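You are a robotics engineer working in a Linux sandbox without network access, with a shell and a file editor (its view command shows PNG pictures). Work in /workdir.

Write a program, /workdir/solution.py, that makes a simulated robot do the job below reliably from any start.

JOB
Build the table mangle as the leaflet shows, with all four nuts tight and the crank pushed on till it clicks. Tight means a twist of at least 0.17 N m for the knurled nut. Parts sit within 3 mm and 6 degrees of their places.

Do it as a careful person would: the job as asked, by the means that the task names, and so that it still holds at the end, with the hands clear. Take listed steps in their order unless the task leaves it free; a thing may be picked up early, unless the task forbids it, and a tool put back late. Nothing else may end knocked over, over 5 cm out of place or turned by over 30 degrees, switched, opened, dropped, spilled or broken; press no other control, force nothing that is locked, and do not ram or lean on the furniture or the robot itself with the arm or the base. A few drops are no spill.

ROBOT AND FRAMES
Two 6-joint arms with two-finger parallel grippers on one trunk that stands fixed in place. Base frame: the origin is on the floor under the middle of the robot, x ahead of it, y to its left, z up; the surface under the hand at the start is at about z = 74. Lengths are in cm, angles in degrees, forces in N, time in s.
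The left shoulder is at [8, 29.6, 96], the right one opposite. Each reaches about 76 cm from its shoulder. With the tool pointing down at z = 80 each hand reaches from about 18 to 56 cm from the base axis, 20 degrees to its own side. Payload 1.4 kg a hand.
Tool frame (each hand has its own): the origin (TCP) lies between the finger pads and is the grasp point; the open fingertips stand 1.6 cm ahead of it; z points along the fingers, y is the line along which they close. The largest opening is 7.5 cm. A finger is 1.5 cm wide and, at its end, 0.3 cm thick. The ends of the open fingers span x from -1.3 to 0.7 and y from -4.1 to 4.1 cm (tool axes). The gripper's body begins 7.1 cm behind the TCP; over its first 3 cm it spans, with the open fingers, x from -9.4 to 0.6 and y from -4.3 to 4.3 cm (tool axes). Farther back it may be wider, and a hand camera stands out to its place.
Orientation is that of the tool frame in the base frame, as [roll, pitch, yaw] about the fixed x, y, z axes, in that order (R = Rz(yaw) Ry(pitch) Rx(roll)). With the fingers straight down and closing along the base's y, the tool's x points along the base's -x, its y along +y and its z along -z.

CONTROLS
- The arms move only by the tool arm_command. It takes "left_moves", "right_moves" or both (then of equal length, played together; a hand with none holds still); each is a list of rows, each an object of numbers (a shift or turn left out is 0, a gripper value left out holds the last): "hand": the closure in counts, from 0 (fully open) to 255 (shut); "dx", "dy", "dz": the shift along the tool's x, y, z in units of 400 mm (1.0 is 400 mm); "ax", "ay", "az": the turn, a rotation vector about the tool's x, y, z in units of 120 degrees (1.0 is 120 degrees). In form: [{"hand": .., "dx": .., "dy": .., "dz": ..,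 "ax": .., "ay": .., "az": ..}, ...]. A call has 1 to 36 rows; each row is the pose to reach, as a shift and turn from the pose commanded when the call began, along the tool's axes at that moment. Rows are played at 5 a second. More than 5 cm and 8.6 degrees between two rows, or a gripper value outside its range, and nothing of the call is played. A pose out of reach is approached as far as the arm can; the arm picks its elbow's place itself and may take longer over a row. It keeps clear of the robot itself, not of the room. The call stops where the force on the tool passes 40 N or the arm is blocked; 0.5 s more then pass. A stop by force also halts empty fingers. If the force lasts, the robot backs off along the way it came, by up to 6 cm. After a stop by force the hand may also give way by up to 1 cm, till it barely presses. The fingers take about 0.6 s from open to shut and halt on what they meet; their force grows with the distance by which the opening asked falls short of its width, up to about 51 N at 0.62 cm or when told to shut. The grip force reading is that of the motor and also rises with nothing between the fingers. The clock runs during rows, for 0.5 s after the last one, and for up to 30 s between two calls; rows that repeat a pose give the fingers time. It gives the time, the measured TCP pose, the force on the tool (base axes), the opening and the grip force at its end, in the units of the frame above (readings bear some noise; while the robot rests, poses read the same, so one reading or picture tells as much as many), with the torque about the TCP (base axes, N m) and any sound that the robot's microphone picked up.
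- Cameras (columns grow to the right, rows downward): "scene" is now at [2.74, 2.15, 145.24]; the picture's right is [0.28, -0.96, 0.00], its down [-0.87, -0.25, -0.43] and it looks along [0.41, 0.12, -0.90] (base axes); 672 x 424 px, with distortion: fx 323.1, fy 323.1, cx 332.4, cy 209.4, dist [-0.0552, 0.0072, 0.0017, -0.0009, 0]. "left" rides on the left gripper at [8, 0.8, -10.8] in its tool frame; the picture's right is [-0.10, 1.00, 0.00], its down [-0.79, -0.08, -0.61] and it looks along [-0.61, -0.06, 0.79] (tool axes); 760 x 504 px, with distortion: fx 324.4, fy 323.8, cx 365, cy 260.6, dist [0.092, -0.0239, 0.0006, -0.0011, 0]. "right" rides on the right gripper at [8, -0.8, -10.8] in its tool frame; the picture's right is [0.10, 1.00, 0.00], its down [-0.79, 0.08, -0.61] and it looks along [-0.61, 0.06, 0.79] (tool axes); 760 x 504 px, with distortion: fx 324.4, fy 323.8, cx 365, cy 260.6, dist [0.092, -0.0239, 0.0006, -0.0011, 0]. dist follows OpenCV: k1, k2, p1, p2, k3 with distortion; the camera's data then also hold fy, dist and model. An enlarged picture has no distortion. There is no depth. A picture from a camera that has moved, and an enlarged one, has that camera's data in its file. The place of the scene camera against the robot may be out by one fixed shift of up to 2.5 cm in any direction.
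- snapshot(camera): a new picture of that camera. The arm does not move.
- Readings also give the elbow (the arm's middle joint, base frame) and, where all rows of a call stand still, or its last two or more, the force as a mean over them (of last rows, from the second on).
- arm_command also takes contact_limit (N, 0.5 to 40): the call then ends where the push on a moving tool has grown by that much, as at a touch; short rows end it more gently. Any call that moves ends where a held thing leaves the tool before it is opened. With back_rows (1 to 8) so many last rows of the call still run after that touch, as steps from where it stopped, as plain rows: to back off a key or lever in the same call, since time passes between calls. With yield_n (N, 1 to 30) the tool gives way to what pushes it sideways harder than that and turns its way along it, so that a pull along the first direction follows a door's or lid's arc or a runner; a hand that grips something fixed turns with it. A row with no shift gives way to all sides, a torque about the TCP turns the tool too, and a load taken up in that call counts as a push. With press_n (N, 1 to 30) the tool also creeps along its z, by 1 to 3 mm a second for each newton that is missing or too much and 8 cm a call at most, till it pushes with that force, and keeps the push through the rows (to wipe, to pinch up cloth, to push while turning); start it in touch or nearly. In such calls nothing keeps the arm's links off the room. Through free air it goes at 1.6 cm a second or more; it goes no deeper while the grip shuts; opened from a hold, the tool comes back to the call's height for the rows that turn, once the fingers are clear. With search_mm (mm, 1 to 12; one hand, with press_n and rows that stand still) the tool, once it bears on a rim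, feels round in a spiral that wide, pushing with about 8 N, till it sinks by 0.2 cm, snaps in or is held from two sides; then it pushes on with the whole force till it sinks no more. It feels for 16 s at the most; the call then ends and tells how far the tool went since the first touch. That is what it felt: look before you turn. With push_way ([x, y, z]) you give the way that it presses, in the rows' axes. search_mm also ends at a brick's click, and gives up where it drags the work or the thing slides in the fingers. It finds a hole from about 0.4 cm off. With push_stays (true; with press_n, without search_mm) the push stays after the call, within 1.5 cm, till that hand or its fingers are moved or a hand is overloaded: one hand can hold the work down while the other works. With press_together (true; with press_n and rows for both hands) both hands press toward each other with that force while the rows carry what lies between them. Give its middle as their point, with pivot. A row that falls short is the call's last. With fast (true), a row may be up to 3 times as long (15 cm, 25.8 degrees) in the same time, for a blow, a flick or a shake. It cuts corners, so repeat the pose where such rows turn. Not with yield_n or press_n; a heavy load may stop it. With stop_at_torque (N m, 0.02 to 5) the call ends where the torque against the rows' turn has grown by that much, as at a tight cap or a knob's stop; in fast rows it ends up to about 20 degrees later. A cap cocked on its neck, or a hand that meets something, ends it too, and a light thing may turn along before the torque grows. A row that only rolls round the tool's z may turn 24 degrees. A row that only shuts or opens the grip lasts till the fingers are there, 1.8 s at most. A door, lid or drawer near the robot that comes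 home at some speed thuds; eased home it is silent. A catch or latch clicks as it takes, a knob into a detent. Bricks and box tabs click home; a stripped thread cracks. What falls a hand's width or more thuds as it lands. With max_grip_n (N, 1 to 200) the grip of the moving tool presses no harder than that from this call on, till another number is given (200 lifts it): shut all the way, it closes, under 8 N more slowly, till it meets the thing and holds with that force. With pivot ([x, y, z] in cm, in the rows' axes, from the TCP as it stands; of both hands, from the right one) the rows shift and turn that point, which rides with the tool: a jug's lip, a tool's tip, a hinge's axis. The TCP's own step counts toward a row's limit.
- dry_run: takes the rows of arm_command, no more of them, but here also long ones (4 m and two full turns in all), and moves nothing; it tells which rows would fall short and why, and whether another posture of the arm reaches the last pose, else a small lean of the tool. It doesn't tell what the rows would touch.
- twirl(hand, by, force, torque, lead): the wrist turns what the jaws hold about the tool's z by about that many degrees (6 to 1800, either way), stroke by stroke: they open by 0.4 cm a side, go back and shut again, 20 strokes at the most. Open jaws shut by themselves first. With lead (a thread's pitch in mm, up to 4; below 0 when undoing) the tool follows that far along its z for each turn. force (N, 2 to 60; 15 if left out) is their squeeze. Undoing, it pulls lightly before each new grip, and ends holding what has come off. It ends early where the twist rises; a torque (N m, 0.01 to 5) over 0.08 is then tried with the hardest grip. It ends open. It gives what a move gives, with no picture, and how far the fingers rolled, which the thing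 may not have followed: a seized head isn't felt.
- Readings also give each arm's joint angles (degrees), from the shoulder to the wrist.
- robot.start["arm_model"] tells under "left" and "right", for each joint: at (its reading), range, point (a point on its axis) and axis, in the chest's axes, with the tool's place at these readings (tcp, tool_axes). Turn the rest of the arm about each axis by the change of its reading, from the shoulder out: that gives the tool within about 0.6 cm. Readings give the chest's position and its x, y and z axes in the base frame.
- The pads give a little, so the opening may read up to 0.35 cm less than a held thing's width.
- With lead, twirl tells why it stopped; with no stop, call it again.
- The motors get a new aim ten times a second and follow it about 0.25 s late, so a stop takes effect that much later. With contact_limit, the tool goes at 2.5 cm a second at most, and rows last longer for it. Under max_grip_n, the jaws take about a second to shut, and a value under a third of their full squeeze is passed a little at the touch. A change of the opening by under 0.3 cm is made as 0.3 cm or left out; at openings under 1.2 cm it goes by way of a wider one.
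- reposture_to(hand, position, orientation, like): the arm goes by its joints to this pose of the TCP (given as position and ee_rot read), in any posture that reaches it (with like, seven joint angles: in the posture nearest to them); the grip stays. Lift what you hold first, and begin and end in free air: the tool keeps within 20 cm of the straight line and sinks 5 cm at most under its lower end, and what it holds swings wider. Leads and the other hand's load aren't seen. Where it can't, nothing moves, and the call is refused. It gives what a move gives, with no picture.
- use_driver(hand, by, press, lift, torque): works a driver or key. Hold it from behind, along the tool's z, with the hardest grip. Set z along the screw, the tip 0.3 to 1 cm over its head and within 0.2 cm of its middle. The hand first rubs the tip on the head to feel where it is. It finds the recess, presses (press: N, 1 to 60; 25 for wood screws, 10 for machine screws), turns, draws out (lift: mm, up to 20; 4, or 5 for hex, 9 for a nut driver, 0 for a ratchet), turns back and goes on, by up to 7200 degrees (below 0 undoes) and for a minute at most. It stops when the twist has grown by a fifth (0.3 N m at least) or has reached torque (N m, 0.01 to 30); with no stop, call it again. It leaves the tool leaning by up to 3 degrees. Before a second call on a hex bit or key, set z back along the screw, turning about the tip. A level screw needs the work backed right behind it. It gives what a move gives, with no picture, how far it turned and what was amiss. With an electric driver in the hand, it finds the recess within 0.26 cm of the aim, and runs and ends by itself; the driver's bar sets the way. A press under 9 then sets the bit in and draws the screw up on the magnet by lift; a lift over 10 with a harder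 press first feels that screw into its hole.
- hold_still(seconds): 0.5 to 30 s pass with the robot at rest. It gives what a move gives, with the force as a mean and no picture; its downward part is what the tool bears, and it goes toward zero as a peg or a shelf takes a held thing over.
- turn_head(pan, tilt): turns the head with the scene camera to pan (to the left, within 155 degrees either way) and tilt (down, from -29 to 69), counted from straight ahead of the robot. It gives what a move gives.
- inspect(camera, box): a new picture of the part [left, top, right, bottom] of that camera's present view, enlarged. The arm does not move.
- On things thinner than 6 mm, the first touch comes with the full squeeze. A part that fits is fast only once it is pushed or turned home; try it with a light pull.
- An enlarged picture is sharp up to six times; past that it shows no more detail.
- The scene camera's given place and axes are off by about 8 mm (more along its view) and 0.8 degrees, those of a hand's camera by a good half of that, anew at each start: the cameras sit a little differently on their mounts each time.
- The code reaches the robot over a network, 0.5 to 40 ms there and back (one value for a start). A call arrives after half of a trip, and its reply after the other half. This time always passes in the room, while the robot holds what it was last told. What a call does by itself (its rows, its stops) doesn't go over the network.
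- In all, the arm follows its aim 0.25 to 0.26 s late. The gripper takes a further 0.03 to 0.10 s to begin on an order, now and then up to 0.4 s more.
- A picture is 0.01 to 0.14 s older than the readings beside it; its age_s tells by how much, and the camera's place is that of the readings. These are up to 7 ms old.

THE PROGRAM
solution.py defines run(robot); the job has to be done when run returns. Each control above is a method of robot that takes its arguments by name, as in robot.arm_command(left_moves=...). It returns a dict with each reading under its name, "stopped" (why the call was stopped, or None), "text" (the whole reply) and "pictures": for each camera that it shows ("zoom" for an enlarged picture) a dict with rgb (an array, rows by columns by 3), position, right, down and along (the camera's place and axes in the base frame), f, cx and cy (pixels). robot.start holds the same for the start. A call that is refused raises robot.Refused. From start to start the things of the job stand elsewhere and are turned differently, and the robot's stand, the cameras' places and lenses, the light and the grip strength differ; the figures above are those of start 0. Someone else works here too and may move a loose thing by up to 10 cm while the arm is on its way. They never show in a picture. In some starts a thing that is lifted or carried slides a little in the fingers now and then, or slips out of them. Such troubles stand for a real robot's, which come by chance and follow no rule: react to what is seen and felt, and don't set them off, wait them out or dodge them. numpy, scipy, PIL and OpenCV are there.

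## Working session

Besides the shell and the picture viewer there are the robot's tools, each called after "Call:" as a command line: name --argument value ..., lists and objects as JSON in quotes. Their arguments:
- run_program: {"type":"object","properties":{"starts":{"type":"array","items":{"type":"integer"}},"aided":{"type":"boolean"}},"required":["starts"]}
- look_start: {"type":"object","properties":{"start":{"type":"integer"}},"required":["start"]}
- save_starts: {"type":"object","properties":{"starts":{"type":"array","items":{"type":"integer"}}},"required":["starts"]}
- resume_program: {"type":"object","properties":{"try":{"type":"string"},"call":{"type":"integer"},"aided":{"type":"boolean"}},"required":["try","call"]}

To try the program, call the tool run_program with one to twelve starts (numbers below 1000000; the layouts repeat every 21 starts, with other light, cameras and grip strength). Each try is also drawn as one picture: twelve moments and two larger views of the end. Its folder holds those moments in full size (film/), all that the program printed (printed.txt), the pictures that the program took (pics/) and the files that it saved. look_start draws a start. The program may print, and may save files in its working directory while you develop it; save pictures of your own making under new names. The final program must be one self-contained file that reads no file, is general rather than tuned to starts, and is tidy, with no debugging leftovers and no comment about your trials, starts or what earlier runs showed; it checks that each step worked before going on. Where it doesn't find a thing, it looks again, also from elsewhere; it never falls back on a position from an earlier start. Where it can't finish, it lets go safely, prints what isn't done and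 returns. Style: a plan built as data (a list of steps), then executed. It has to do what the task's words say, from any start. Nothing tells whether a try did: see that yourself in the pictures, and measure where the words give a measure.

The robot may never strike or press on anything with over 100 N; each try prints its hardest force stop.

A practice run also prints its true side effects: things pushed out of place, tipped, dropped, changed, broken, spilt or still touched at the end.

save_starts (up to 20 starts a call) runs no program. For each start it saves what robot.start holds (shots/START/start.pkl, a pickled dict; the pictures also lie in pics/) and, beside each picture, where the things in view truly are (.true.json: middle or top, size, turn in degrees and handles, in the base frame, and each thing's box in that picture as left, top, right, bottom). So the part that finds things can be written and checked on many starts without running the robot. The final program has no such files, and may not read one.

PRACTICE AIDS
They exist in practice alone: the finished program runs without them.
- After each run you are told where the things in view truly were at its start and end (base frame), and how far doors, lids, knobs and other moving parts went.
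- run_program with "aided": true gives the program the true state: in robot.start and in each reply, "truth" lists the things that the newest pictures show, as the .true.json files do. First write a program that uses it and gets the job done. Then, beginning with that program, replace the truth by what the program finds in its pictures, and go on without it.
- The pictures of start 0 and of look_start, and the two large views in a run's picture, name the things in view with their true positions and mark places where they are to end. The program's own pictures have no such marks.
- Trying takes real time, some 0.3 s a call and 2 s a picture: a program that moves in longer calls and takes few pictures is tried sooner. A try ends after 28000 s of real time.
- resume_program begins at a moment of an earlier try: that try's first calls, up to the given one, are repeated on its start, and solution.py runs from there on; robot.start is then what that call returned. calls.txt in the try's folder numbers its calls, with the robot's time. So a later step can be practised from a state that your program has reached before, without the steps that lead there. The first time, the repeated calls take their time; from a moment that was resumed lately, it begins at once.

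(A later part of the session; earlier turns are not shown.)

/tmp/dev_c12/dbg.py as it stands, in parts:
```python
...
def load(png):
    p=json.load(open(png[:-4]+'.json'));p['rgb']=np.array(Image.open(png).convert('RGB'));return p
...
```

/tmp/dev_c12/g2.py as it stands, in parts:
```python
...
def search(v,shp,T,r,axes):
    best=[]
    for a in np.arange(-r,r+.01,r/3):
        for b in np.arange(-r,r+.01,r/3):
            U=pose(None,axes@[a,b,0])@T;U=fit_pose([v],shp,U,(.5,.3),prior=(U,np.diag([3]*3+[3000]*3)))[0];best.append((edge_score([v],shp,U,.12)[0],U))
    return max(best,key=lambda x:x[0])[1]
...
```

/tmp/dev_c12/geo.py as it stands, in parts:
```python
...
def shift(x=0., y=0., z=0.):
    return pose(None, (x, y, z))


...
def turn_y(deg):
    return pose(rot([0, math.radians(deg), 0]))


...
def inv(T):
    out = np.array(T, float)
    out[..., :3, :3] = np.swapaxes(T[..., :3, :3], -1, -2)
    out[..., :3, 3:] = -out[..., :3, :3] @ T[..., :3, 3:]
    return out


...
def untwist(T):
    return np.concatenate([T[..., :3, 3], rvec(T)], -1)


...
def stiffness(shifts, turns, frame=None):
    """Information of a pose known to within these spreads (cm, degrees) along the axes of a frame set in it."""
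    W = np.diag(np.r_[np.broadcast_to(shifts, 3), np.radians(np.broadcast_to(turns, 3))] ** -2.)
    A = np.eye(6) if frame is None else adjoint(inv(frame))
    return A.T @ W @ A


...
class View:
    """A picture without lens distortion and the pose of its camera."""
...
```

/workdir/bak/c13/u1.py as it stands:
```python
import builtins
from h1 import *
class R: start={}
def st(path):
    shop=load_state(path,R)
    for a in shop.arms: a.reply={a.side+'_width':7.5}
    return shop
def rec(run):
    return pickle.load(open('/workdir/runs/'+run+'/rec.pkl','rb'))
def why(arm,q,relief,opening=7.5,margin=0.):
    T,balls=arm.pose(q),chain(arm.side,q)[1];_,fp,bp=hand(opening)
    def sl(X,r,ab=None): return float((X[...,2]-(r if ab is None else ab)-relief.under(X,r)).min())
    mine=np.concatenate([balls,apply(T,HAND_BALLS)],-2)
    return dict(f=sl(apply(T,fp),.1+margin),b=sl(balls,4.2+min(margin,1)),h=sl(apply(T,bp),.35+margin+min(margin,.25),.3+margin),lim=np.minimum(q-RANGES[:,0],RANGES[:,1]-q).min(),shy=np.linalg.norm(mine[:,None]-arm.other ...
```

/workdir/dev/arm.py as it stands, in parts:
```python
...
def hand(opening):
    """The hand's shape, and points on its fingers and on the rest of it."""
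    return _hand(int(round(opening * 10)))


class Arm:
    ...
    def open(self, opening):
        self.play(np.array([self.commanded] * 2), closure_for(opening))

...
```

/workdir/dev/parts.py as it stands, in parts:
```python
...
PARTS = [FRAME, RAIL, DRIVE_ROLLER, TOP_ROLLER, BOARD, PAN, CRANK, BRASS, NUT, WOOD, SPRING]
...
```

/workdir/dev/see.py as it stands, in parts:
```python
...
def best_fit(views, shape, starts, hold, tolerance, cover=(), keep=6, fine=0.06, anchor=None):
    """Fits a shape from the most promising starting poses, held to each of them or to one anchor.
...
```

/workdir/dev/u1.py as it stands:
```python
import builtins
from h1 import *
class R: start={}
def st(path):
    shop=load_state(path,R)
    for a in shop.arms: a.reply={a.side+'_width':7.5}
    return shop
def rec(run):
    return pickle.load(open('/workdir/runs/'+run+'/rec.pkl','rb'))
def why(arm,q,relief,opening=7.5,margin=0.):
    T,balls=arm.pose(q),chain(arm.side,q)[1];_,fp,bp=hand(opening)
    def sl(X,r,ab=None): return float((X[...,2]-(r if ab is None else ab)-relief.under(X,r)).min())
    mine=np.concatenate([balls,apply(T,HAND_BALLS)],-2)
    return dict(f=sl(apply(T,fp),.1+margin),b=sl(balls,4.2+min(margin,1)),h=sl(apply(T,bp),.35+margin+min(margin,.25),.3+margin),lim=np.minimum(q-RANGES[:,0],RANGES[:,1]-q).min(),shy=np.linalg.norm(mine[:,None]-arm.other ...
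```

```bash
cd /workdir/dev; cat > u4.py <<'E'
from u1 import *
import re,sys
KN={k.name:k for k in PARTS}
def views_of(run,n,js):
    M=pickle.load(open('/workdir/runs/%s/dbg/%03d.pkl'%(run,n),'rb'))
    ref=cv2.imread('/workdir/runs/%s/dbg/%03d.jpg'%(run,n)).astype(float)
    c=[(np.abs(cv2.imread(p[:-4]+'png')-ref).mean(),i) for i,(p,j) in enumerate(js) if abs(j['f']-M['f'])<.6 and abs(j['cx']-M['c'][0])<.6 and abs(j['cy']-M['c'][1])<.6 and np.linalg.norm(np.array(j['position'])-M['T'][:3,3])<2.5]
    if not c: return None,M
    i=min(c)[1];vs=[]
    for p,j in (js[i-1],js[i]):
        v=View(dict(j,rgb=cv2.imread(p[:-4]+'png')[...,::-1]),M['T']);v.tool=M['tool'];v.cover=[(hand(M['width'])[0],v.tool,.12)];vs.append(v)
    return vs,M
if __name__=='__main__':
  for f in sorted(glob.glob('/workdir/runs/044_*/log.txt'))[int(sys.argv[1])::2]:
    run=f.split('/')[-2];js=[(p,json.load(open(p))) for p in sorted(glob.glob('/workdir/runs/'+run+'/pics/*_zoom.json'),key=lambda p:int(p.split('/')[-1].split('_')[0]))]
    L=open(f).read().split('\n');fresh=False
    for i,l in enumerate(L):
        if ' gripped ' in l: fresh=True
        m=re.search(r'held (knurled nut|wooden bearing|brass bearing) ([\d.]+) .*#(\d+)',l)
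        if m and fresh:
            fresh=False;err=next((x for x in L[i:i+6] if 'ERR' in x),None)
            if not err: continue
            kind=KN[m.group(1)];vs,M=views_of(run,int(m.group(3)),js)
            if not vs: continue
            T=vs[0].tool;ih=inv(T)@M['items'][0];out=[]
            for c in (-36,-24,-12,0,12,24,36):
                starts=[T@shift(a*.4,0,b*.4)@turn_y(c)@ih for a in(-1,0,1) for b in(-1,0,1)]
                U0=T@turn_y(c)@ih
                s,U,_=best_fit(vs,kind.shape,starts,stiffness((.5,.04,.5),(.6,10,.6),inv(ih)),.16,(),2,.035,U0)
                out.append('%.2f/%d'%(s,np.degrees(untwist(inv(T)@U@inv(ih))[4])))
            print(run[4:],m.group(3),kind.name[:5],m.group(2),' '.join(out),err.split('tilt')[1],flush=True)
E
export PYTHONPATH=.:$PYTHONPATH; (timeout 550 python3 u4.py 0 > /tmp/a0 2>&1 &  timeout 550 python3 u4.py 1 > /tmp/a1 2>&1; wait); cat /tmp/a0 /tmp/a1
```

```text
start22 65 woode 0.71 0.70/0 0.71/0 0.71/0 0.71/0 0.71/0 0.71/0 0.55/39  1.99 [2, 18]
start22 83 woode 0.71 0.70/0 0.70/0 0.71/0 0.71/0 0.71/0 0.52/28 0.57/36  0.75 [0, 1]
start22 146 brass 0.73 0.50/-18 0.73/0 0.73/0 0.74/0 0.74/0 0.73/1 0.57/35  0.99 [0, 0]
start22 166 brass 0.77 0.49/-18 0.60/-7 0.76/0 0.77/0 0.77/0 0.77/0 0.42/22  0.60 [0, 3]
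start22 235 knurl 0.77 0.57/-49 0.56/-48 0.78/0 0.77/0 0.77/0 0.77/0 0.41/45  0.32 [0, 0, 0]
start22 269 knurl 0.65 0.50/-50 0.64/0 0.64/0 0.65/0 0.64/0 0.63/0 0.62/1  0.62 [90, 0, 0]
start22 302 knurl 0.80 0.34/-43 0.80/0 0.81/0 0.81/0 0.81/0 0.81/0 0.34/38  0.92 [90, 0, 0]
start22 341 knurl 0.67 0.65/-23 0.62/-20 0.68/-1 0.68/0 0.68/0 0.64/8 0.56/28  1.49 [177, 0, 0]
start26 56 woode 0.78 0.44/-21 0.77/0 0.77/0 0.77/0 0.58/14 0.66/24 0.46/25  0.65 [1, 33]
start26 73 woode 0.64 0.62/0 0.63/0 0.64/0 0.64/0 0.64/0 0.51/18 0.50/19  0.87 [0, 0]
start26 139 brass 0.78 0.49/-26 0.60/-7 0.77/0 0.77/0 0.77/0 0.76/0 0.52/19  5.04 [4, 0]
start26 159 brass 0.70 0.38/-47 0.54/-7 0.70/0 0.70/0 0.70/0 0.55/4 0.40/24  1.64 [2, 1]
start26 229 knurl 0.73 0.72/-11 0.73/-10 0.73/-8 0.73/0 0.72/1 0.70/2 0.67/5  3.12 [0, 28, 0]
start26 267 knurl 0.71 0.53/-50 0.52/-49 0.71/0 0.71/0 0.71/0 0.40/16 0.36/32  0.22 [0, 28, 0]
start26 294 knurl 0.72 0.33/-42 0.73/0 0.73/0 0.73/0 0.72/0 0.72/0 0.56/10  0.05 [0, 1, 0]
start26 335 knurl 0.70 0.70/-13 0.71/-11 0.71/0 0.71/0 0.70/8 0.70/10 0.64/13  0.92 [0, 0, 0]
start28 62 woode 0.64 0.42/-33 0.50/-22 0.58/-3 0.64/0 0.64/0 0.63/0 0.40/16  0.70 [0, 1]
start28 84 woode 0.77 0.39/-33 0.77/0 0.77/0 0.77/0 0.77/7 0.69/9 0.65/16  2.31 [1, 0]
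start28 159 brass 0.72 0.42/-37 0.43/-23 0.38/-15 0.73/0 0.73/0 0.47/27 0.44/32  0.82 [0, 1]
start28 176 brass 0.74 0.39/-25 0.73/0 0.74/0 0.74/0 0.74/0 0.73/0 0.50/28  0.30 [0, 2]
start28 276 knurl 0.75 0.39/-51 0.54/-46 0.75/0 0.75/0 0.75/0 0.75/0 0.74/0  0.59 [0, 0, 0]
start28 312 knurl 0.73 0.58/-44 0.73/0 0.74/0 0.73/0 0.74/0 0.73/0 0.40/21  1.66 [0, 0, 0]
start28 341 knurl 0.51 0.54/0 0.61/3 0.64/5 0.54/1 0.66/15 0.66/16 0.65/28  1.31 [29, 0, 0]
start28 472 knurl 0.62 0.44/-48 0.59/-4 0.64/0 0.64/0 0.63/1 0.50/11 0.31/35  1.63 [178, 0, 0]
start38 129 woode 0.61 0.37/-14 0.50/-6 0.61/0 0.61/0 0.60/0 0.44/28 0.44/28  0.45 [0, 0]
start38 146 woode 0.75 0.40/-21 0.75/0 0.75/0 0.75/0 0.75/0 0.73/8 0.48/28  0.85 [0, 1]
start38 220 brass 0.73 0.43/-17 0.73/0 0.73/0 0.73/0 0.73/0 0.73/0 0.43/40  0.81 [1, 0]
start38 237 brass 0.69 0.38/-22 0.69/0 0.69/0 0.69/0 0.69/0 0.69/0 0.43/41  0.64 [0, 1]
start38 325 knurl 0.77 0.61/-38 0.60/-37 0.77/0 0.77/0 0.77/0 0.75/0 0.43/16  1.58 [0, 0, 0]
start38 352 knurl 0.79 0.33/-43 0.79/0 0.79/0 0.79/0 0.79/0 0.78/0 0.77/0  0.72 [0, 0, 0]
start38 384 knurl 0.71 0.45/-47 0.43/-44 0.71/0 0.71/0 0.71/0 0.70/0 0.42/46  1.66 [0, 0, 1]
start38 430 knurl 0.74 0.39/-51 0.73/0 0.74/0 0.74/0 0.67/7 0.74/0 0.73/0  0.09 [0, 0, 0]
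start23 100 woode 0.73 0.70/0 0.72/0 0.73/0 0.73/0 0.73/0 0.47/25 0.54/49  0.39 [0, 0]
start23 120 woode 0.70 0.69/0 0.70/0 0.70/0 0.70/0 0.70/0 0.54/17 0.54/39  0.69 [0, 1]
start27 56 woode 0.71 0.69/0 0.70/0 0.70/0 0.71/0 0.70/0 0.54/36 0.55/41  0.60 [21, 0]
start31 68 woode 0.60 0.48/-7 0.59/-3 0.59/0 0.59/0 0.59/0 0.48/19 0.53/46  2.95 [1, 0]
start31 88 woode 0.61 0.59/-1 0.60/0 0.61/0 0.61/0 0.61/0 0.44/24 0.53/47  0.79 [0, 0]
start31 151 brass 0.67 0.37/-36 0.47/-18 0.67/0 0.67/0 0.50/10 0.43/16 0.40/28  0.33 [0, 90]
start31 232 knurl 0.70 0.57/-45 0.71/0 0.71/0 0.71/0 0.71/0 0.70/0 0.41/12  0.67 [0, 0, 0]
start31 259 knurl 0.73 0.60/-39 0.73/0 0.73/0 0.73/0 0.72/0 0.72/0 0.35/23  1.65 [0, 0, 0]
start31 289 knurl 0.67 0.57/-26 0.67/-1 0.67/0 0.67/0 0.67/0 0.65/2 0.39/40  1.00 [0, 0, 1]
start31 316 knurl 0.73 0.34/-56 0.40/-29 0.73/0 0.73/0 0.73/0 0.72/0 0.47/43  0.15 [0, 0, 0]
start40 71 woode 0.67 0.43/-19 0.50/-8 0.66/0 0.66/0 0.66/0 0.58/24 0.53/25  0.55 [0, 0]
start40 86 woode 0.76 0.40/-22 0.76/0 0.76/0 0.76/0 0.76/0 0.75/7 0.46/28  1.86 [0, 0]
start40 149 brass 0.70 0.35/-26 0.55/-5 0.70/0 0.70/0 0.69/0 0.69/0 0.43/19  0.26 [0, 0]
start40 166 brass 0.69 0.43/-21 0.68/0 0.69/0 0.69/0 0.69/0 0.64/6 0.55/13  0.95 [2, 1]
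start40 257 knurl 0.73 0.34/-44 0.73/0 0.74/0 0.73/0 0.73/0 0.72/0 0.39/24  1.76 [0, 0, 0]
start40 285 knurl 0.72 0.35/-38 0.73/-1 0.73/0 0.73/0 0.72/0 0.70/1 0.49/12  0.47 [0, 0, 0]
start40 321 knurl 0.69 0.59/-5 0.71/0 0.72/0 0.71/0 0.70/0 0.57/10 0.43/14  0.46 [0, 0, 0]
start40 351 knurl 0.71 0.55/-35 0.54/-34 0.71/0 0.71/0 0.71/0 0.70/0 0.36/35  0.47 [0, 0, 1]
```

```bash
cd /workdir/dev; python3 build.py e11; mkdir -p bak/c14 2>/dev/null || mkdir -p ../bak/c14; ls -d ../bak/* | tail -3; cp geo.py kin.py parts.py space.py arm.py see.py find.py look.py shop.py move.py job.py ../bak/c14/ 2>/dev/null || (mkdir -p ../bak/c14; cp geo.py kin.py parts.py space.py arm.py see.py find.py look.py shop.py move.py job.py ../bak/c14/); rm -rf bak; df -h /workdir | tail -1
```

```text
3343 lines
../bak/v7.py
../bak/v8.py
../bak/v9.py
/dev/vda        252G  9.3G   72G  12% /
```

Call:
run_program --starts '[21,24,25,29,34,35,36,39]' --aided true

```text
start 21: the program ran to its end; ended at 4402 s after 2453 calls; force stops 0; side effects: none; picture: runs/046_start21/film.png
truly, at the start (base frame, cm): mangle frame middle [53.8, 19.4, 84.7], turned 178.0 degrees; drip pan middle [40.2, 64.6, 75.0], turned 13.0 degrees; drive roller middle [45.3, 40.9, 77.4], turned 93.0 degrees; top roller middle [43.4, 49.5, 77.4], turned -87.0 degrees; wooden bearing middle [59.6, -6.9, 75.1], turned 80.0 degrees; brass bearing middle [46.0, -14.9, 76.1], turned -130.0 degrees; coil spring middle [47.6, 5.2, 75.3], turned -57.0 degrees; feed board middle [39.5, -12.0, 74.6], turned -90.0 degrees; wooden bearing middle [33.0, 30.3, 75.1], turned -175.0 degrees; brass bearing middle [45.7, -7.4, 76.1], turned -3.0 degrees; coil spring middle [24.3, -24.9, 76.2], turned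 -39.0 degrees; feed board middle [53.5, -12.0, 74.6], turned -90.0 degrees; top rail middle [24.8, 21.6, 75.9], turned 92.0 degrees; knurled nut middle [41.0, 6.1, 74.8], turned 132.0 degrees; knurled nut middle [34.9, -10.6, 75.1], turned 97.0 degrees; knurled nut middle [42.9, -24.3, 75.0], turned 77.0 degrees
truly, at the end (base frame, cm): mangle frame middle [37.0, 18.1, 84.7], turned -133.0 degrees; drip pan middle [37.7, 18.9, 76.7], turned 47.0 degrees; drive roller middle [38.0, 19.3, 82.2], turned 137.0 degrees; top roller middle [37.0, 18.1, 87.1], turned 137.0 degrees; wooden bearing middle [28.4, 9.0, 80.7], turned -133.0 degrees; brass bearing middle [28.4, 9.0, 89.6], turned -133.0 degrees; coil spring middle [45.4, 27.3, 91.8], turned -174.0 degrees; feed board middle [31.8, 22.8, 83.0], turned 47.0 degrees; wooden bearing middle [45.5, 27.3, 80.7], turned -133.0 degrees; brass bearing middle [45.5, 27.3, 89.6], turned 47.0 degrees; feed board middle [42.1, 13.3, 83.0], turned -133.0 degrees; top rail middle [37.1, 18.1, 95.2], turned 47.0 degrees; knurled nut middle [43.4, 29.3, 94.9], turned -164.0 degrees; knurled nut middle [-6.0, 19.2, 5.4], turned 49.0 degrees; knurled nut middle [47.6, 25.3, 94.9], turned 47.0 degrees; knurled nut middle [26.3, 11.0, 94.9], turned -175.0 degrees

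start 24: the program ran to its end; ended at 3027 s after 1604 calls; force stops 1, the hardest at 42 N; side effects: none; picture: runs/046_start24/film.png
truly, at the start (base frame, cm): mangle frame middle [48.6, 28.0, 84.7], turned -180.0 degrees; drip pan middle [48.2, 43.6, 75.0], turned 11.0 degrees; drive roller middle [48.0, 53.9, 77.4], turned 90.0 degrees; top roller middle [46.5, 62.6, 77.4], turned -90.0 degrees; wooden bearing middle [41.8, -24.3, 75.1], turned 75.0 degrees; brass bearing middle [20.0, -1.6, 75.5], turned 128.0 degrees; coil spring middle [47.1, -10.3, 75.3], turned -148.0 degrees; feed board middle [39.5, -2.0, 74.6], turned -90.0 degrees; wooden bearing middle [45.1, 6.2, 75.1], turned 37.0 degrees; brass bearing middle [34.4, -2.7, 76.5], turned 168.0 degrees; coil spring middle [23.2, -21.4, 75.3], turned -38.0 degrees; feed board middle [56.1, 1.4, 74.6], turned -96.0 degrees; top rail middle [26.2, 33.4, 75.9], turned -92.0 degrees; knurled nut middle [46.4, -19.0, 74.8], turned -169.0 degrees; knurled nut middle [29.9, 14.2, 74.8], turned 167.0 degrees; knurled nut middle [29.7, -0.1, 75.7], turned -6.0 degrees
truly, at the end (base frame, cm): mangle frame middle [41.7, 31.3, 84.7], turned 96.0 degrees; drip pan middle [41.7, 31.3, 76.4], turned 96.0 degrees; drive roller middle [41.8, 30.1, 82.2], turned 7.0 degrees; top roller middle [41.7, 31.5, 87.2], turned 6.0 degrees; wooden bearing middle [40.3, 43.7, 80.7], turned -84.0 degrees; brass bearing middle [40.3, 43.7, 89.6], turned -84.0 degrees; coil spring middle [40.2, 43.6, 91.8], turned -96.0 degrees; feed board middle [34.8, 30.5, 83.0], turned -84.0 degrees; wooden bearing middle [43.1, 18.8, 80.7], turned 96.0 degrees; brass bearing middle [43.1, 18.8, 89.6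], turned -84.0 degrees; feed board middle [48.6, 32.2, 83.0], turned 96.0 degrees; top rail middle [41.7, 31.3, 95.2], turned 96.0 degrees; knurled nut middle [37.5, 43.4, 94.9], turned 159.0 degrees; knurled nut middle [46.0, 19.2, 94.9], turned 127.0 degrees; knurled nut middle [40.2, 18.6, 94.9], turned 59.0 degrees; knurled nut middle [43.2, 44.1, 94.9], turned -9.0 degrees

start 25: the program ran to its end; ended at 5504 s after 3397 calls; force stops 0; side effects: mg nut3 on the floor; picture: runs/046_start25/film.png
truly, at the start (base frame, cm): mangle frame middle [49.6, 22.8, 84.7], turned -86.0 degrees; drip pan middle [34.4, 67.7, 75.0], turned 6.0 degrees; drive roller middle [38.3, 44.0, 77.4], turned 89.0 degrees; top roller middle [37.0, 52.8, 77.4], turned -91.0 degrees; wooden bearing middle [64.3, 0.1, 75.1], turned 121.0 degrees; brass bearing middle [61.6, -13.0, 76.1], turned 5.0 degrees; coil spring middle [48.0, 0.9, 75.3], turned 83.0 degrees; feed board middle [39.5, -12.0, 74.6], turned -90.0 degrees; wooden bearing middle [46.9, -18.9, 75.1], turned 76.0 degrees; brass bearing middle [47.7, -27.7, 76.1], turned -48.0 degrees; coil spring middle [43.6, -9.7, 75.3], turned -8.0 degrees; feed board middle [53.5, -12.0, 74.6], turned -90.0 degrees; top rail middle [28.9, 18.3, 75.9], turned 105.0 degrees; knurled nut middle [26.1, -11.6, 75.7], turned -121.0 degrees; knurled nut middle [30.8, -19.3, 75.7], turned 18.0 degrees; knurled nut middle [37.9, -31.2, 74.8], turned 109.0 degrees
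truly, at the end (base frame, cm): mangle frame middle [42.5, 21.1, 84.7], turned -115.0 degrees; drip pan middle [42.4, 21.0, 76.4], turned -115.0 degrees; drive roller middle [41.9, 19.8, 82.2], turned -25.0 degrees; top roller middle [42.5, 21.1, 87.1], turned 155.0 degrees; wooden bearing middle [37.3, 9.8, 80.7], turned 65.0 degrees; brass bearing middle [47.8, 32.4, 89.6], turned 65.0 degrees; coil spring middle [37.2, 9.8, 91.8], turned -2.0 degrees; feed board middle [48.9, 18.0, 83.0], turned -115.0 degrees; wooden bearing middle [47.8, 32.4, 80.7], turned 65.0 degrees; brass bearing middle [37.3, 9.8, 89.6], turned 65.0 degrees; coil spring middle [47.8, 32.5, 91.8], turned -17.0 degrees; feed board middle [36.2, 23.9, 83.0], turned -115.0 degrees; top rail middle [42.5, 21.1, 95.2], turned -115.0 degrees; knurled nut middle [39.9, 8.5, 94.9], turned -12.0 degrees; knurled nut middle [34.6, 10.9, 94.9], turned 37.0 degrees; knurled nut middle [46.4, 32.7, 95.1], turned 127.0 degrees

start 29: the program did not end by itself; ended at 276 s after 115 calls; force stops 0; side effects: none; picture: runs/046_start29/film.png
truly, at the start (base frame, cm): mangle frame middle [45.2, 33.2, 84.7], turned -92.0 degrees; drip pan middle [35.6, 79.3, 75.0], turned -72.0 degrees; drive roller middle [42.4, 53.1, 77.4], turned 90.0 degrees; top roller middle [41.0, 61.9, 77.4], turned -90.0 degrees; wooden bearing middle [63.8, 18.1, 75.1], turned -170.0 degrees; brass bearing middle [41.4, -23.9, 76.1], turned 152.0 degrees; coil spring middle [45.2, 5.8, 75.3], turned 93.0 degrees; feed board middle [40.3, -2.7, 74.6], turned -90.0 degrees; wooden bearing middle [27.1, -18.4, 75.1], turned -32.0 degrees; brass bearing middle [59.1, -0.9, 76.1], turned -85.0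 degrees; coil spring middle [21.7, 28.4, 75.3], turned -90.0 degrees; feed board middle [50.8, -2.1, 74.6], turned -95.0 degrees; top rail middle [29.1, 29.9, 75.9], turned -87.0 degrees; knurled nut middle [55.0, -6.9, 74.8], turned 68.0 degrees; knurled nut middle [41.8, 14.8, 74.8], turned -166.0 degrees; knurled nut middle [22.5, 13.1, 74.8], turned 1.0 degrees
truly, at the end (base frame, cm): mangle frame middle [45.2, 33.2, 84.7], turned -92.0 degrees; drip pan middle [35.6, 79.3, 75.0], turned -72.0 degrees; drive roller middle [42.4, 53.1, 77.4], turned 90.0 degrees; top roller middle [41.0, 61.9, 77.4], turned -90.0 degrees; wooden bearing middle [63.8, 18.1, 75.1], turned -170.0 degrees; brass bearing middle [41.4, -23.9, 76.1], turned 152.0 degrees; coil spring middle [45.2, 5.8, 75.3], turned 93.0 degrees; feed board middle [40.3, -2.7, 74.6], turned -90.0 degrees; wooden bearing middle [27.1, -18.4, 75.1], turned -32.0 degrees; brass bearing middle [59.1, -0.9, 76.1], turned -85.0 degrees; coil spring middle [21.7, 28.4, 75.3], turned -90.0 degrees; feed board middle [50.8, -2.1, 74.6], turned -95.0 degrees; top rail middle [29.1, 29.9, 75.9], turned -87.0 degrees; knurled nut middle [55.0, -6.9, 74.8], turned 68.0 degrees; knurled nut middle [41.8, 14.8, 74.8], turned -166.0 degrees; knurled nut middle [22.5, 13.1, 74.8], turned 1.0 degrees

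start 34: the program ran to its end; ended at 3999 s after 2156 calls; force stops 10, the hardest at 45 N; side effects: none; picture: runs/046_start34/film.png
truly, at the start (base frame, cm): mangle frame middle [58.4, 15.6, 84.7], turned -171.0 degrees; drip pan middle [36.2, 59.9, 75.0], turned -138.0 degrees; drive roller middle [51.2, 37.2, 77.4], turned 91.0 degrees; top roller middle [49.6, 45.9, 77.4], turned -89.0 degrees; wooden bearing middle [53.3, -6.4, 75.1], turned -104.0 degrees; brass bearing middle [51.2, -27.0, 76.1], turned -146.0 degrees; coil spring middle [35.5, 0.8, 75.3], turned 38.0 degrees; feed board middle [43.7, -14.5, 74.6], turned -91.0 degrees; wooden bearing middle [29.1, -11.8, 76.0], turned -62.0 degrees; brass bearing middle [51.8, -1.2, 76.1], turned -113.0 degrees; coil spring middle [38.1, -42.6, 75.3], turned 36.0 degrees; feed board middle [62.2, -19.2, 74.6], turned -82.0 degrees; top rail middle [34.7, 18.5, 75.9], turned 95.0 degrees; knurled nut middle [52.6, -36.1, 74.8], turned -160.0 degrees; knurled nut middle [28.7, -1.6, 74.8], turned -62.0 degrees; knurled nut middle [52.2, -19.0, 74.8], turned -165.0 degrees
truly, at the end (base frame, cm): mangle frame middle [38.0, 15.6, 84.7], turned -121.0 degrees; drip pan middle [37.9, 15.6, 76.4], turned 59.0 degrees; drive roller middle [37.4, 14.6, 82.2], turned -31.0 degrees; top roller middle [38.0, 15.8, 87.1], turned 149.0 degrees; brass bearing middle [31.5, 4.9, 89.6], turned 59.0 degrees; coil spring middle [31.5, 5.0, 91.8], turned -37.0 degrees; feed board middle [44.1, 12.1, 83.0], turned -121.0 degrees; wooden bearing middle [31.6, 4.8, 80.7], turned 59.0 degrees; brass bearing middle [44.3, 26.4, 89.6], turned -121.0 degrees; coil spring middle [44.4,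 26.4, 91.8], turned 66.0 degrees; feed board middle [31.9, 19.2, 83.0], turned -121.0 degrees; top rail middle [38.0, 15.7, 95.2], turned 59.0 degrees; knurled nut middle [34.1, 3.4, 94.9], turned -98.0 degrees; knurled nut middle [46.9, 24.9, 94.9], turned 153.0 degrees; knurled nut middle [41.9, 27.9, 94.9], turned -88.0 degrees; knurled nut middle [29.1, 6.4, 94.9], turned 91.0 degrees

start 35: the program ran to its end; ended at 3056 s after 1735 calls; force stops 0; side effects: none; picture: runs/046_start35/film.png
truly, at the start (base frame, cm): mangle frame middle [60.5, 16.4, 84.7], turned 179.0 degrees; drip pan middle [34.0, 67.3, 75.0], turned -114.0 degrees; drive roller middle [52.5, 35.0, 77.4], turned 88.0 degrees; top roller middle [51.4, 43.8, 77.4], turned -92.0 degrees; wooden bearing middle [47.4, -26.7, 75.1], turned -35.0 degrees; brass bearing middle [32.8, -15.7, 77.0], turned 133.0 degrees; coil spring middle [20.8, -17.1, 75.3], turned 16.0 degrees; feed board middle [39.5, -12.0, 74.6], turned -90.0 degrees; wooden bearing middle [37.1, 16.6, 75.1], turned 144.0 degrees; brass bearing middle [38.9, 8.0, 76.1], turned -54.0 degrees; coil spring middle [48.6, -9.3, 75.3], turned -19.0 degrees; feed board middle [56.9, -11.5, 74.6], turned -103.0 degrees; top rail middle [27.3, 22.1, 75.9], turned -88.0 degrees; knurled nut middle [40.5, -29.7, 74.8], turned -38.0 degrees; knurled nut middle [44.8, -0.9, 74.8], turned -69.0 degrees; knurled nut middle [44.3, -21.6, 74.8], turned 86.0 degrees
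truly, at the end (base frame, cm): mangle frame middle [38.9, 15.8, 84.7], turned -170.0 degrees; drip pan middle [39.0, 15.8, 76.4], turned -170.0 degrees; drive roller middle [40.4, 16.1, 82.2], turned 100.0 degrees; top roller middle [39.1, 15.7, 87.1], turned -80.0 degrees; wooden bearing middle [26.6, 13.6, 80.7], turned 10.0 degrees; brass bearing middle [26.6, 13.5, 89.6], turned 10.0 degrees; coil spring middle [26.6, 13.5, 91.8], turned -62.0 degrees; feed board middle [37.7, 22.6, 83.0], turned 10.0 degrees; wooden bearing middle [51.2, 18.0, 80.7], turned -170.0 degrees; brass bearing middle [51.3, 17.9, 89.6], turned -170.0 degrees; coil spring middle [51.2, 17.9, 91.8], turned -84.0 degrees; feed board middle [40.2, 8.9, 83.0], turned -170.0 degrees; top rail middle [39.0, 15.8, 95.2], turned -170.0 degrees; knurled nut middle [26.1, 16.4, 94.9], turned -20.0 degrees; knurled nut middle [50.7, 20.8, 94.9], turned -113.0 degrees; knurled nut middle [27.1, 10.7, 94.9], turned 118.0 degrees

start 36: the program ran to its end; ended at 3220 s after 1634 calls; force stops 0; side effects: none; picture: runs/046_start36/film.png
truly, at the start (base frame, cm): mangle frame middle [59.9, 32.3, 84.7], turned 178.0 degrees; drip pan middle [33.8, 74.4, 75.0], turned 103.0 degrees; drive roller middle [40.2, 50.0, 77.4], turned 93.0 degrees; top roller middle [38.2, 58.6, 77.4], turned -87.0 degrees; wooden bearing middle [45.1, -12.5, 75.1], turned 13.0 degrees; brass bearing middle [48.8, 4.3, 76.1], turned -140.0 degrees; coil spring middle [45.7, -0.8, 75.3], turned 111.0 degrees; feed board middle [36.9, 1.1, 74.6], turned -88.0 degrees; wooden bearing middle [54.3, 17.8, 75.1], turned -20.0 degrees; brass bearing middle [40.2, 18.6, 76.1], turned -112.0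 degrees; coil spring middle [51.9, -18.9, 75.3], turned 179.0 degrees; feed board middle [53.5, -2.0, 74.6], turned -90.0 degrees; top rail middle [27.0, 27.7, 75.9], turned -93.0 degrees; knurled nut middle [46.5, -20.2, 74.8], turned 37.0 degrees; knurled nut middle [24.4, -21.7, 74.8], turned -177.0 degrees; knurled nut middle [28.6, -1.3, 75.7], turned -82.0 degrees
truly, at the end (base frame, cm): mangle frame middle [42.5, 25.3, 84.7], turned -122.0 degrees; drip pan middle [42.4, 25.3, 76.4], turned 57.0 degrees; drive roller middle [41.8, 24.2, 82.2], turned 147.0 degrees; top roller middle [42.6, 25.4, 87.2], turned -32.0 degrees; wooden bearing middle [49.1, 35.8, 80.7], turned 58.0 degrees; brass bearing middle [49.1, 35.8, 89.7], turned -122.0 degrees; coil spring middle [35.8, 14.7, 91.9], turned -132.0 degrees; feed board middle [36.5, 29.1, 83.0], turned 58.0 degrees; wooden bearing middle [35.7, 14.7, 80.7], turned 58.0 degrees; brass bearing middle [35.7, 14.7, 89.7], turned -122.0 degrees; coil spring middle [49.1, 35.8, 91.9], turned 6.0 degrees; feed board middle [48.4, 21.5, 83.0], turned 58.0 degrees; top rail middle [42.4, 25.3, 95.2], turned -122.0 degrees; knurled nut middle [46.7, 37.4, 94.9], turned 74.0 degrees; knurled nut middle [33.3, 16.3, 94.9], turned -92.0 degrees; knurled nut middle [38.2, 13.2, 94.9], turned -155.0 degrees

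start 39: the program ran to its end; ended at 3610 s after 2024 calls; force stops 0; side effects: none; picture: runs/046_start39/film.png
truly, at the start (base frame, cm): mangle frame middle [52.9, 10.4, 84.7], turned 87.0 degrees; drive roller middle [56.4, 31.9, 77.4], turned 84.0 degrees; top roller middle [55.8, 40.7, 77.4], turned -96.0 degrees; wooden bearing middle [49.1, -22.5, 75.1], turned -19.0 degrees; brass bearing middle [53.2, -9.5, 76.1], turned -134.0 degrees; coil spring middle [50.5, -15.9, 75.3], turned -167.0 degrees; feed board middle [43.4, -21.5, 74.6], turned -89.0 degrees; wooden bearing middle [64.6, -31.9, 75.1], turned 141.0 degrees; brass bearing middle [65.9, -12.2, 76.1], turned -49.0 degrees; coil spring middle [30.5, -27.2, 76.2], turned -127.0 degrees; feed board middle [55.2, -34.2, 74.6], turned -90.0 degrees; top rail middle [35.4, 11.8, 75.9], turned -97.0 degrees; knurled nut middle [36.9, -29.0, 75.7], turned 46.0 degrees; knurled nut middle [62.1, -18.1, 74.8], turned -19.0 degrees; knurled nut middle [66.5, -25.2, 74.8], turned -113.0 degrees; knurled nut middle [31.9, -35.5, 75.1], turned -2.0 degrees
truly, at the end (base frame, cm): mangle frame middle [38.2, 13.5, 84.7], turned 71.0 degrees; drip pan middle [38.1, 13.4, 76.4], turned 71.0 degrees; drive roller middle [37.8, 12.3, 82.2], turned -19.0 degrees; top roller middle [38.2, 13.5, 87.2], turned -18.0 degrees; wooden bearing middle [34.2, 1.7, 80.7], turned -109.0 degrees; brass bearing middle [34.2, 1.7, 89.6], turned -109.0 degrees; coil spring middle [34.2, 1.7, 91.8], turned 158.0 degrees; feed board middle [44.9, 11.2, 83.0], turned -109.0 degrees; wooden bearing middle [42.2, 25.4, 80.7], turned -109.0 degrees; brass bearing middle [42.3, 25.4, 89.7],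 turned 71.0 degrees; coil spring middle [43.6, 25.2, 91.8], turned -71.0 degrees; feed board middle [31.6, 15.7, 83.0], turned -109.0 degrees; top rail middle [38.2, 13.6, 95.2], turned -109.0 degrees; knurled nut middle [37.0, 0.7, 94.9], turned 161.0 degrees; knurled nut middle [31.5, 2.6, 94.9], turned -57.0 degrees; knurled nut middle [45.0, 24.4, 94.9], turned 8.0 degrees
```

```bash
cd /workdir/runs; for r in 046_*; do echo "== $r"; grep -E 'TROUBLE|FAILED|END|Error' $r/log.txt | cut -c1-90 | awk '{c=$1; $1=""; if($0==p){n++} else {if(p!="")print pc,p,(n>1?"x"n:""); p=$0;pc=c;n=1}} END{print pc,p,(n>1?"x"n:"")}' | head -40; done
```

```text
== 046_start21
c322  TROUBLE the drip pan does not sit in its place 
c740  TROUBLE the left arm was stopped: stopped in row 4 (left hand): the held thing left t 
c987  TROUBLE the left arm was stopped: stopped in row 8 (left hand): the held thing left t 
c1000  TROUBLE the fingers met something on their way round the knurled nut 
c1027  TROUBLE the left arm was stopped: stopped in row 5 (left hand): the held thing left 
c1035  TROUBLE the knurled nut lies otherwise than it seemed x2
c1043  TROUBLE the knurled nut lies the other way round 
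c1047  TROUBLE the knurled nut lies otherwise than it seemed 
c1050  TROUBLE the knurled nut lies the other way round 
c1053  TROUBLE the knurled nut lies otherwise than it seemed 
c1053  FAILED 15 the knurled nut lies otherwise than it seemed 
c1150  TROUBLE the knurled nut has slipped out of the fingers 
c1219  TROUBLE no grip is to be had on the knurled nut 
c1464  TROUBLE no knurled nut is to be seen x9
c1885  FAILED 17 no knurled nut is to be seen 
c1937  TROUBLE no knurled nut is to be seen x9
c2360  FAILED 18 no knurled nut is to be seen 
c2430  TROUBLE no grip is to be had on the crank x9
c2430  FAILED 21 no grip is to be had on the crank 
c2432  TROUBLE no grip is to be had on the crank x9
c2432  FAILED 22 no grip is to be had on the crank 
c2445  FAILED 24 Traceback (most recent call last): 
AttributeError:  'NoneType' object has no attribute 'T' 
c2453  END real=6946 
== 046_start24
c748  TROUBLE the nut is not to be made out on its stud 
c1143  TROUBLE the left arm was stopped: stopped in row 24 (left hand): the held thing left 
c1236  TROUBLE no grip is to be had on the feed board x2
c1339  TROUBLE no grip is to be had on the crank 
c1604  END real=4886 
== 046_start25
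c214  TROUBLE the wooden bearing lies the other way round x2
c539  TROUBLE the left arm was stopped: stopped in row 3 (left hand): the held thing left t 
c663  TROUBLE the right arm does not get where it is sent x2
c680  TROUBLE the top rail is no longer where it was 
c937  TROUBLE the knurled nut does not sit in its place 
c1095  TROUBLE the knurled nut is no longer where it was 
c1272  TROUBLE the knurled nut does not sit in its place 
c1320  TROUBLE no knurled nut is to be seen x7
c1593  FAILED 15 no knurled nut is to be seen 
c1637  TROUBLE no knurled nut is to be seen x9
c2004  FAILED 16 no knurled nut is to be seen 
c2053  TROUBLE no knurled nut is to be seen x9
c2417  FAILED 17 no knurled nut is to be seen 
c2464  TROUBLE no knurled nut is to be seen x9
c2825  FAILED 18 no knurled nut is to be seen 
c2929  TROUBLE no grip is to be had on the crank 
c3115  TROUBLE the crank does not go in 
c3397  END real=7393 
== 046_start29
  
== 046_start34
c1696  TROUBLE no grip is to be had on the feed board 
c1728  TROUBLE the right arm does not get where it is sent 
c1732  TROUBLE a straight move leaves the reach of the arm 
c1748  TROUBLE no free way for the right arm x5
c2156  END real=6287 
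== 046_start35
c141  TROUBLE the left arm was stopped: stopped in row 12 (left hand): the held thing left 
c326  TROUBLE the drip pan has been moved 
c389  TROUBLE the drip pan does not sit in its place x4
c923  TROUBLE the left arm does not get where it is sent 
c1603  TROUBLE the left arm was stopped: stopped in row 5 (left hand): the held thing left 
c1713  TROUBLE no grip is to be had on the crank x9
c1714  FAILED 21 no grip is to be had on the crank 
c1716  TROUBLE no grip is to be had on the crank x9
c1716  FAILED 22 no grip is to be had on the crank 
c1728  FAILED 24 Traceback (most recent call last): 
AttributeError:  'NoneType' object has no attribute 'T' 
c1735  END real=5000 
== 046_start36
c539  TROUBLE the left arm was stopped: stopped in row 1 (left hand): the held thing left t 
c546  TROUBLE a straight move leaves the reach of the arm 
c640  TROUBLE the spring lies otherwise than it seemed x4
c713  TROUBLE the left arm does not get where it is sent 
c740  TROUBLE the spring lies otherwise than it seemed x2
c1450  TROUBLE the crank is no longer where it was 
c1474  TROUBLE no grip is to be had on the crank 
c1634  END real=5340 
== 046_start39
c663  TROUBLE the spring does not sit in its place 
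c716  TROUBLE no spring is to be seen x5
c987  TROUBLE the spring is no longer where it was 
c1054  TROUBLE no spring is to be seen x2
c1118  FAILED 9 no spring is to be seen 
c1735  TROUBLE no grip is to be had on the crank x2
c2024  END real=5736 
```

```bash
cd /workdir/runs; ls -la 046_start29 | head -20; cat 046_start29/printed.txt | tail; tail -8 046_start29/log.txt | cut -c1-200; tail -4 046_start29/calls.txt; free -g
```

```text
total 5612
drwxr-xr-x  5 agent agent    4096 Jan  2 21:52 .
drwxr-xr-x 97 agent agent    4096 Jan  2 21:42 ..
-rw-r--r--  1 agent agent    2373 Jan  1  1970 calls.txt
drwxr-xr-x  2 agent agent    4096 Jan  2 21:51 dbg
drwxr-xr-x  2 agent agent    4096 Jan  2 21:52 film
-rw-r--r--  1 agent agent 1743122 Jan  1  1970 film.png
-rw-r--r--  1 agent agent    1653 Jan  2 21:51 log.txt
drwxr-xr-x  2 agent agent    4096 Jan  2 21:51 pics
-rw-r--r--  1 agent agent       0 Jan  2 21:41 printed.txt
-rw-r--r--  1 agent agent  179902 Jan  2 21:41 solution.py
-rw-r--r--  1 agent agent 3789938 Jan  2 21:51 state_map.pkl
c78 sight right feed board 0.77 (0.40 1.02) #14
c81 sight right feed board 0.82 (0.22 0.24) #15
c84 sight right feed board 0.78 (0.27 0.78) #16
c87 sight right peg board 0.83 (0.15 1.18) #17
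c114 small bra 0.69 knu 0.67 knu 0.67 knu 0.66 bra 0.65 woo 0.59 woo 0.54 knu 0.48 spr 0.48 spr 0.42 spr 0.18 spr 0.13 spr 0.08 spr 0.07 spr 0.03 spr 0.00
c114 missing #18
c115 STATE map t=276 real=596
c115 STEP 0 set_up frame
112 268.1 s inspect
113 270.0 s inspect
114 272.3 s inspect
115 275.5 s hold_still
               total        used        free      shared  buff/cache   available
Mem:               3           0           3           0           0           3
Swap:              0           0           0
```

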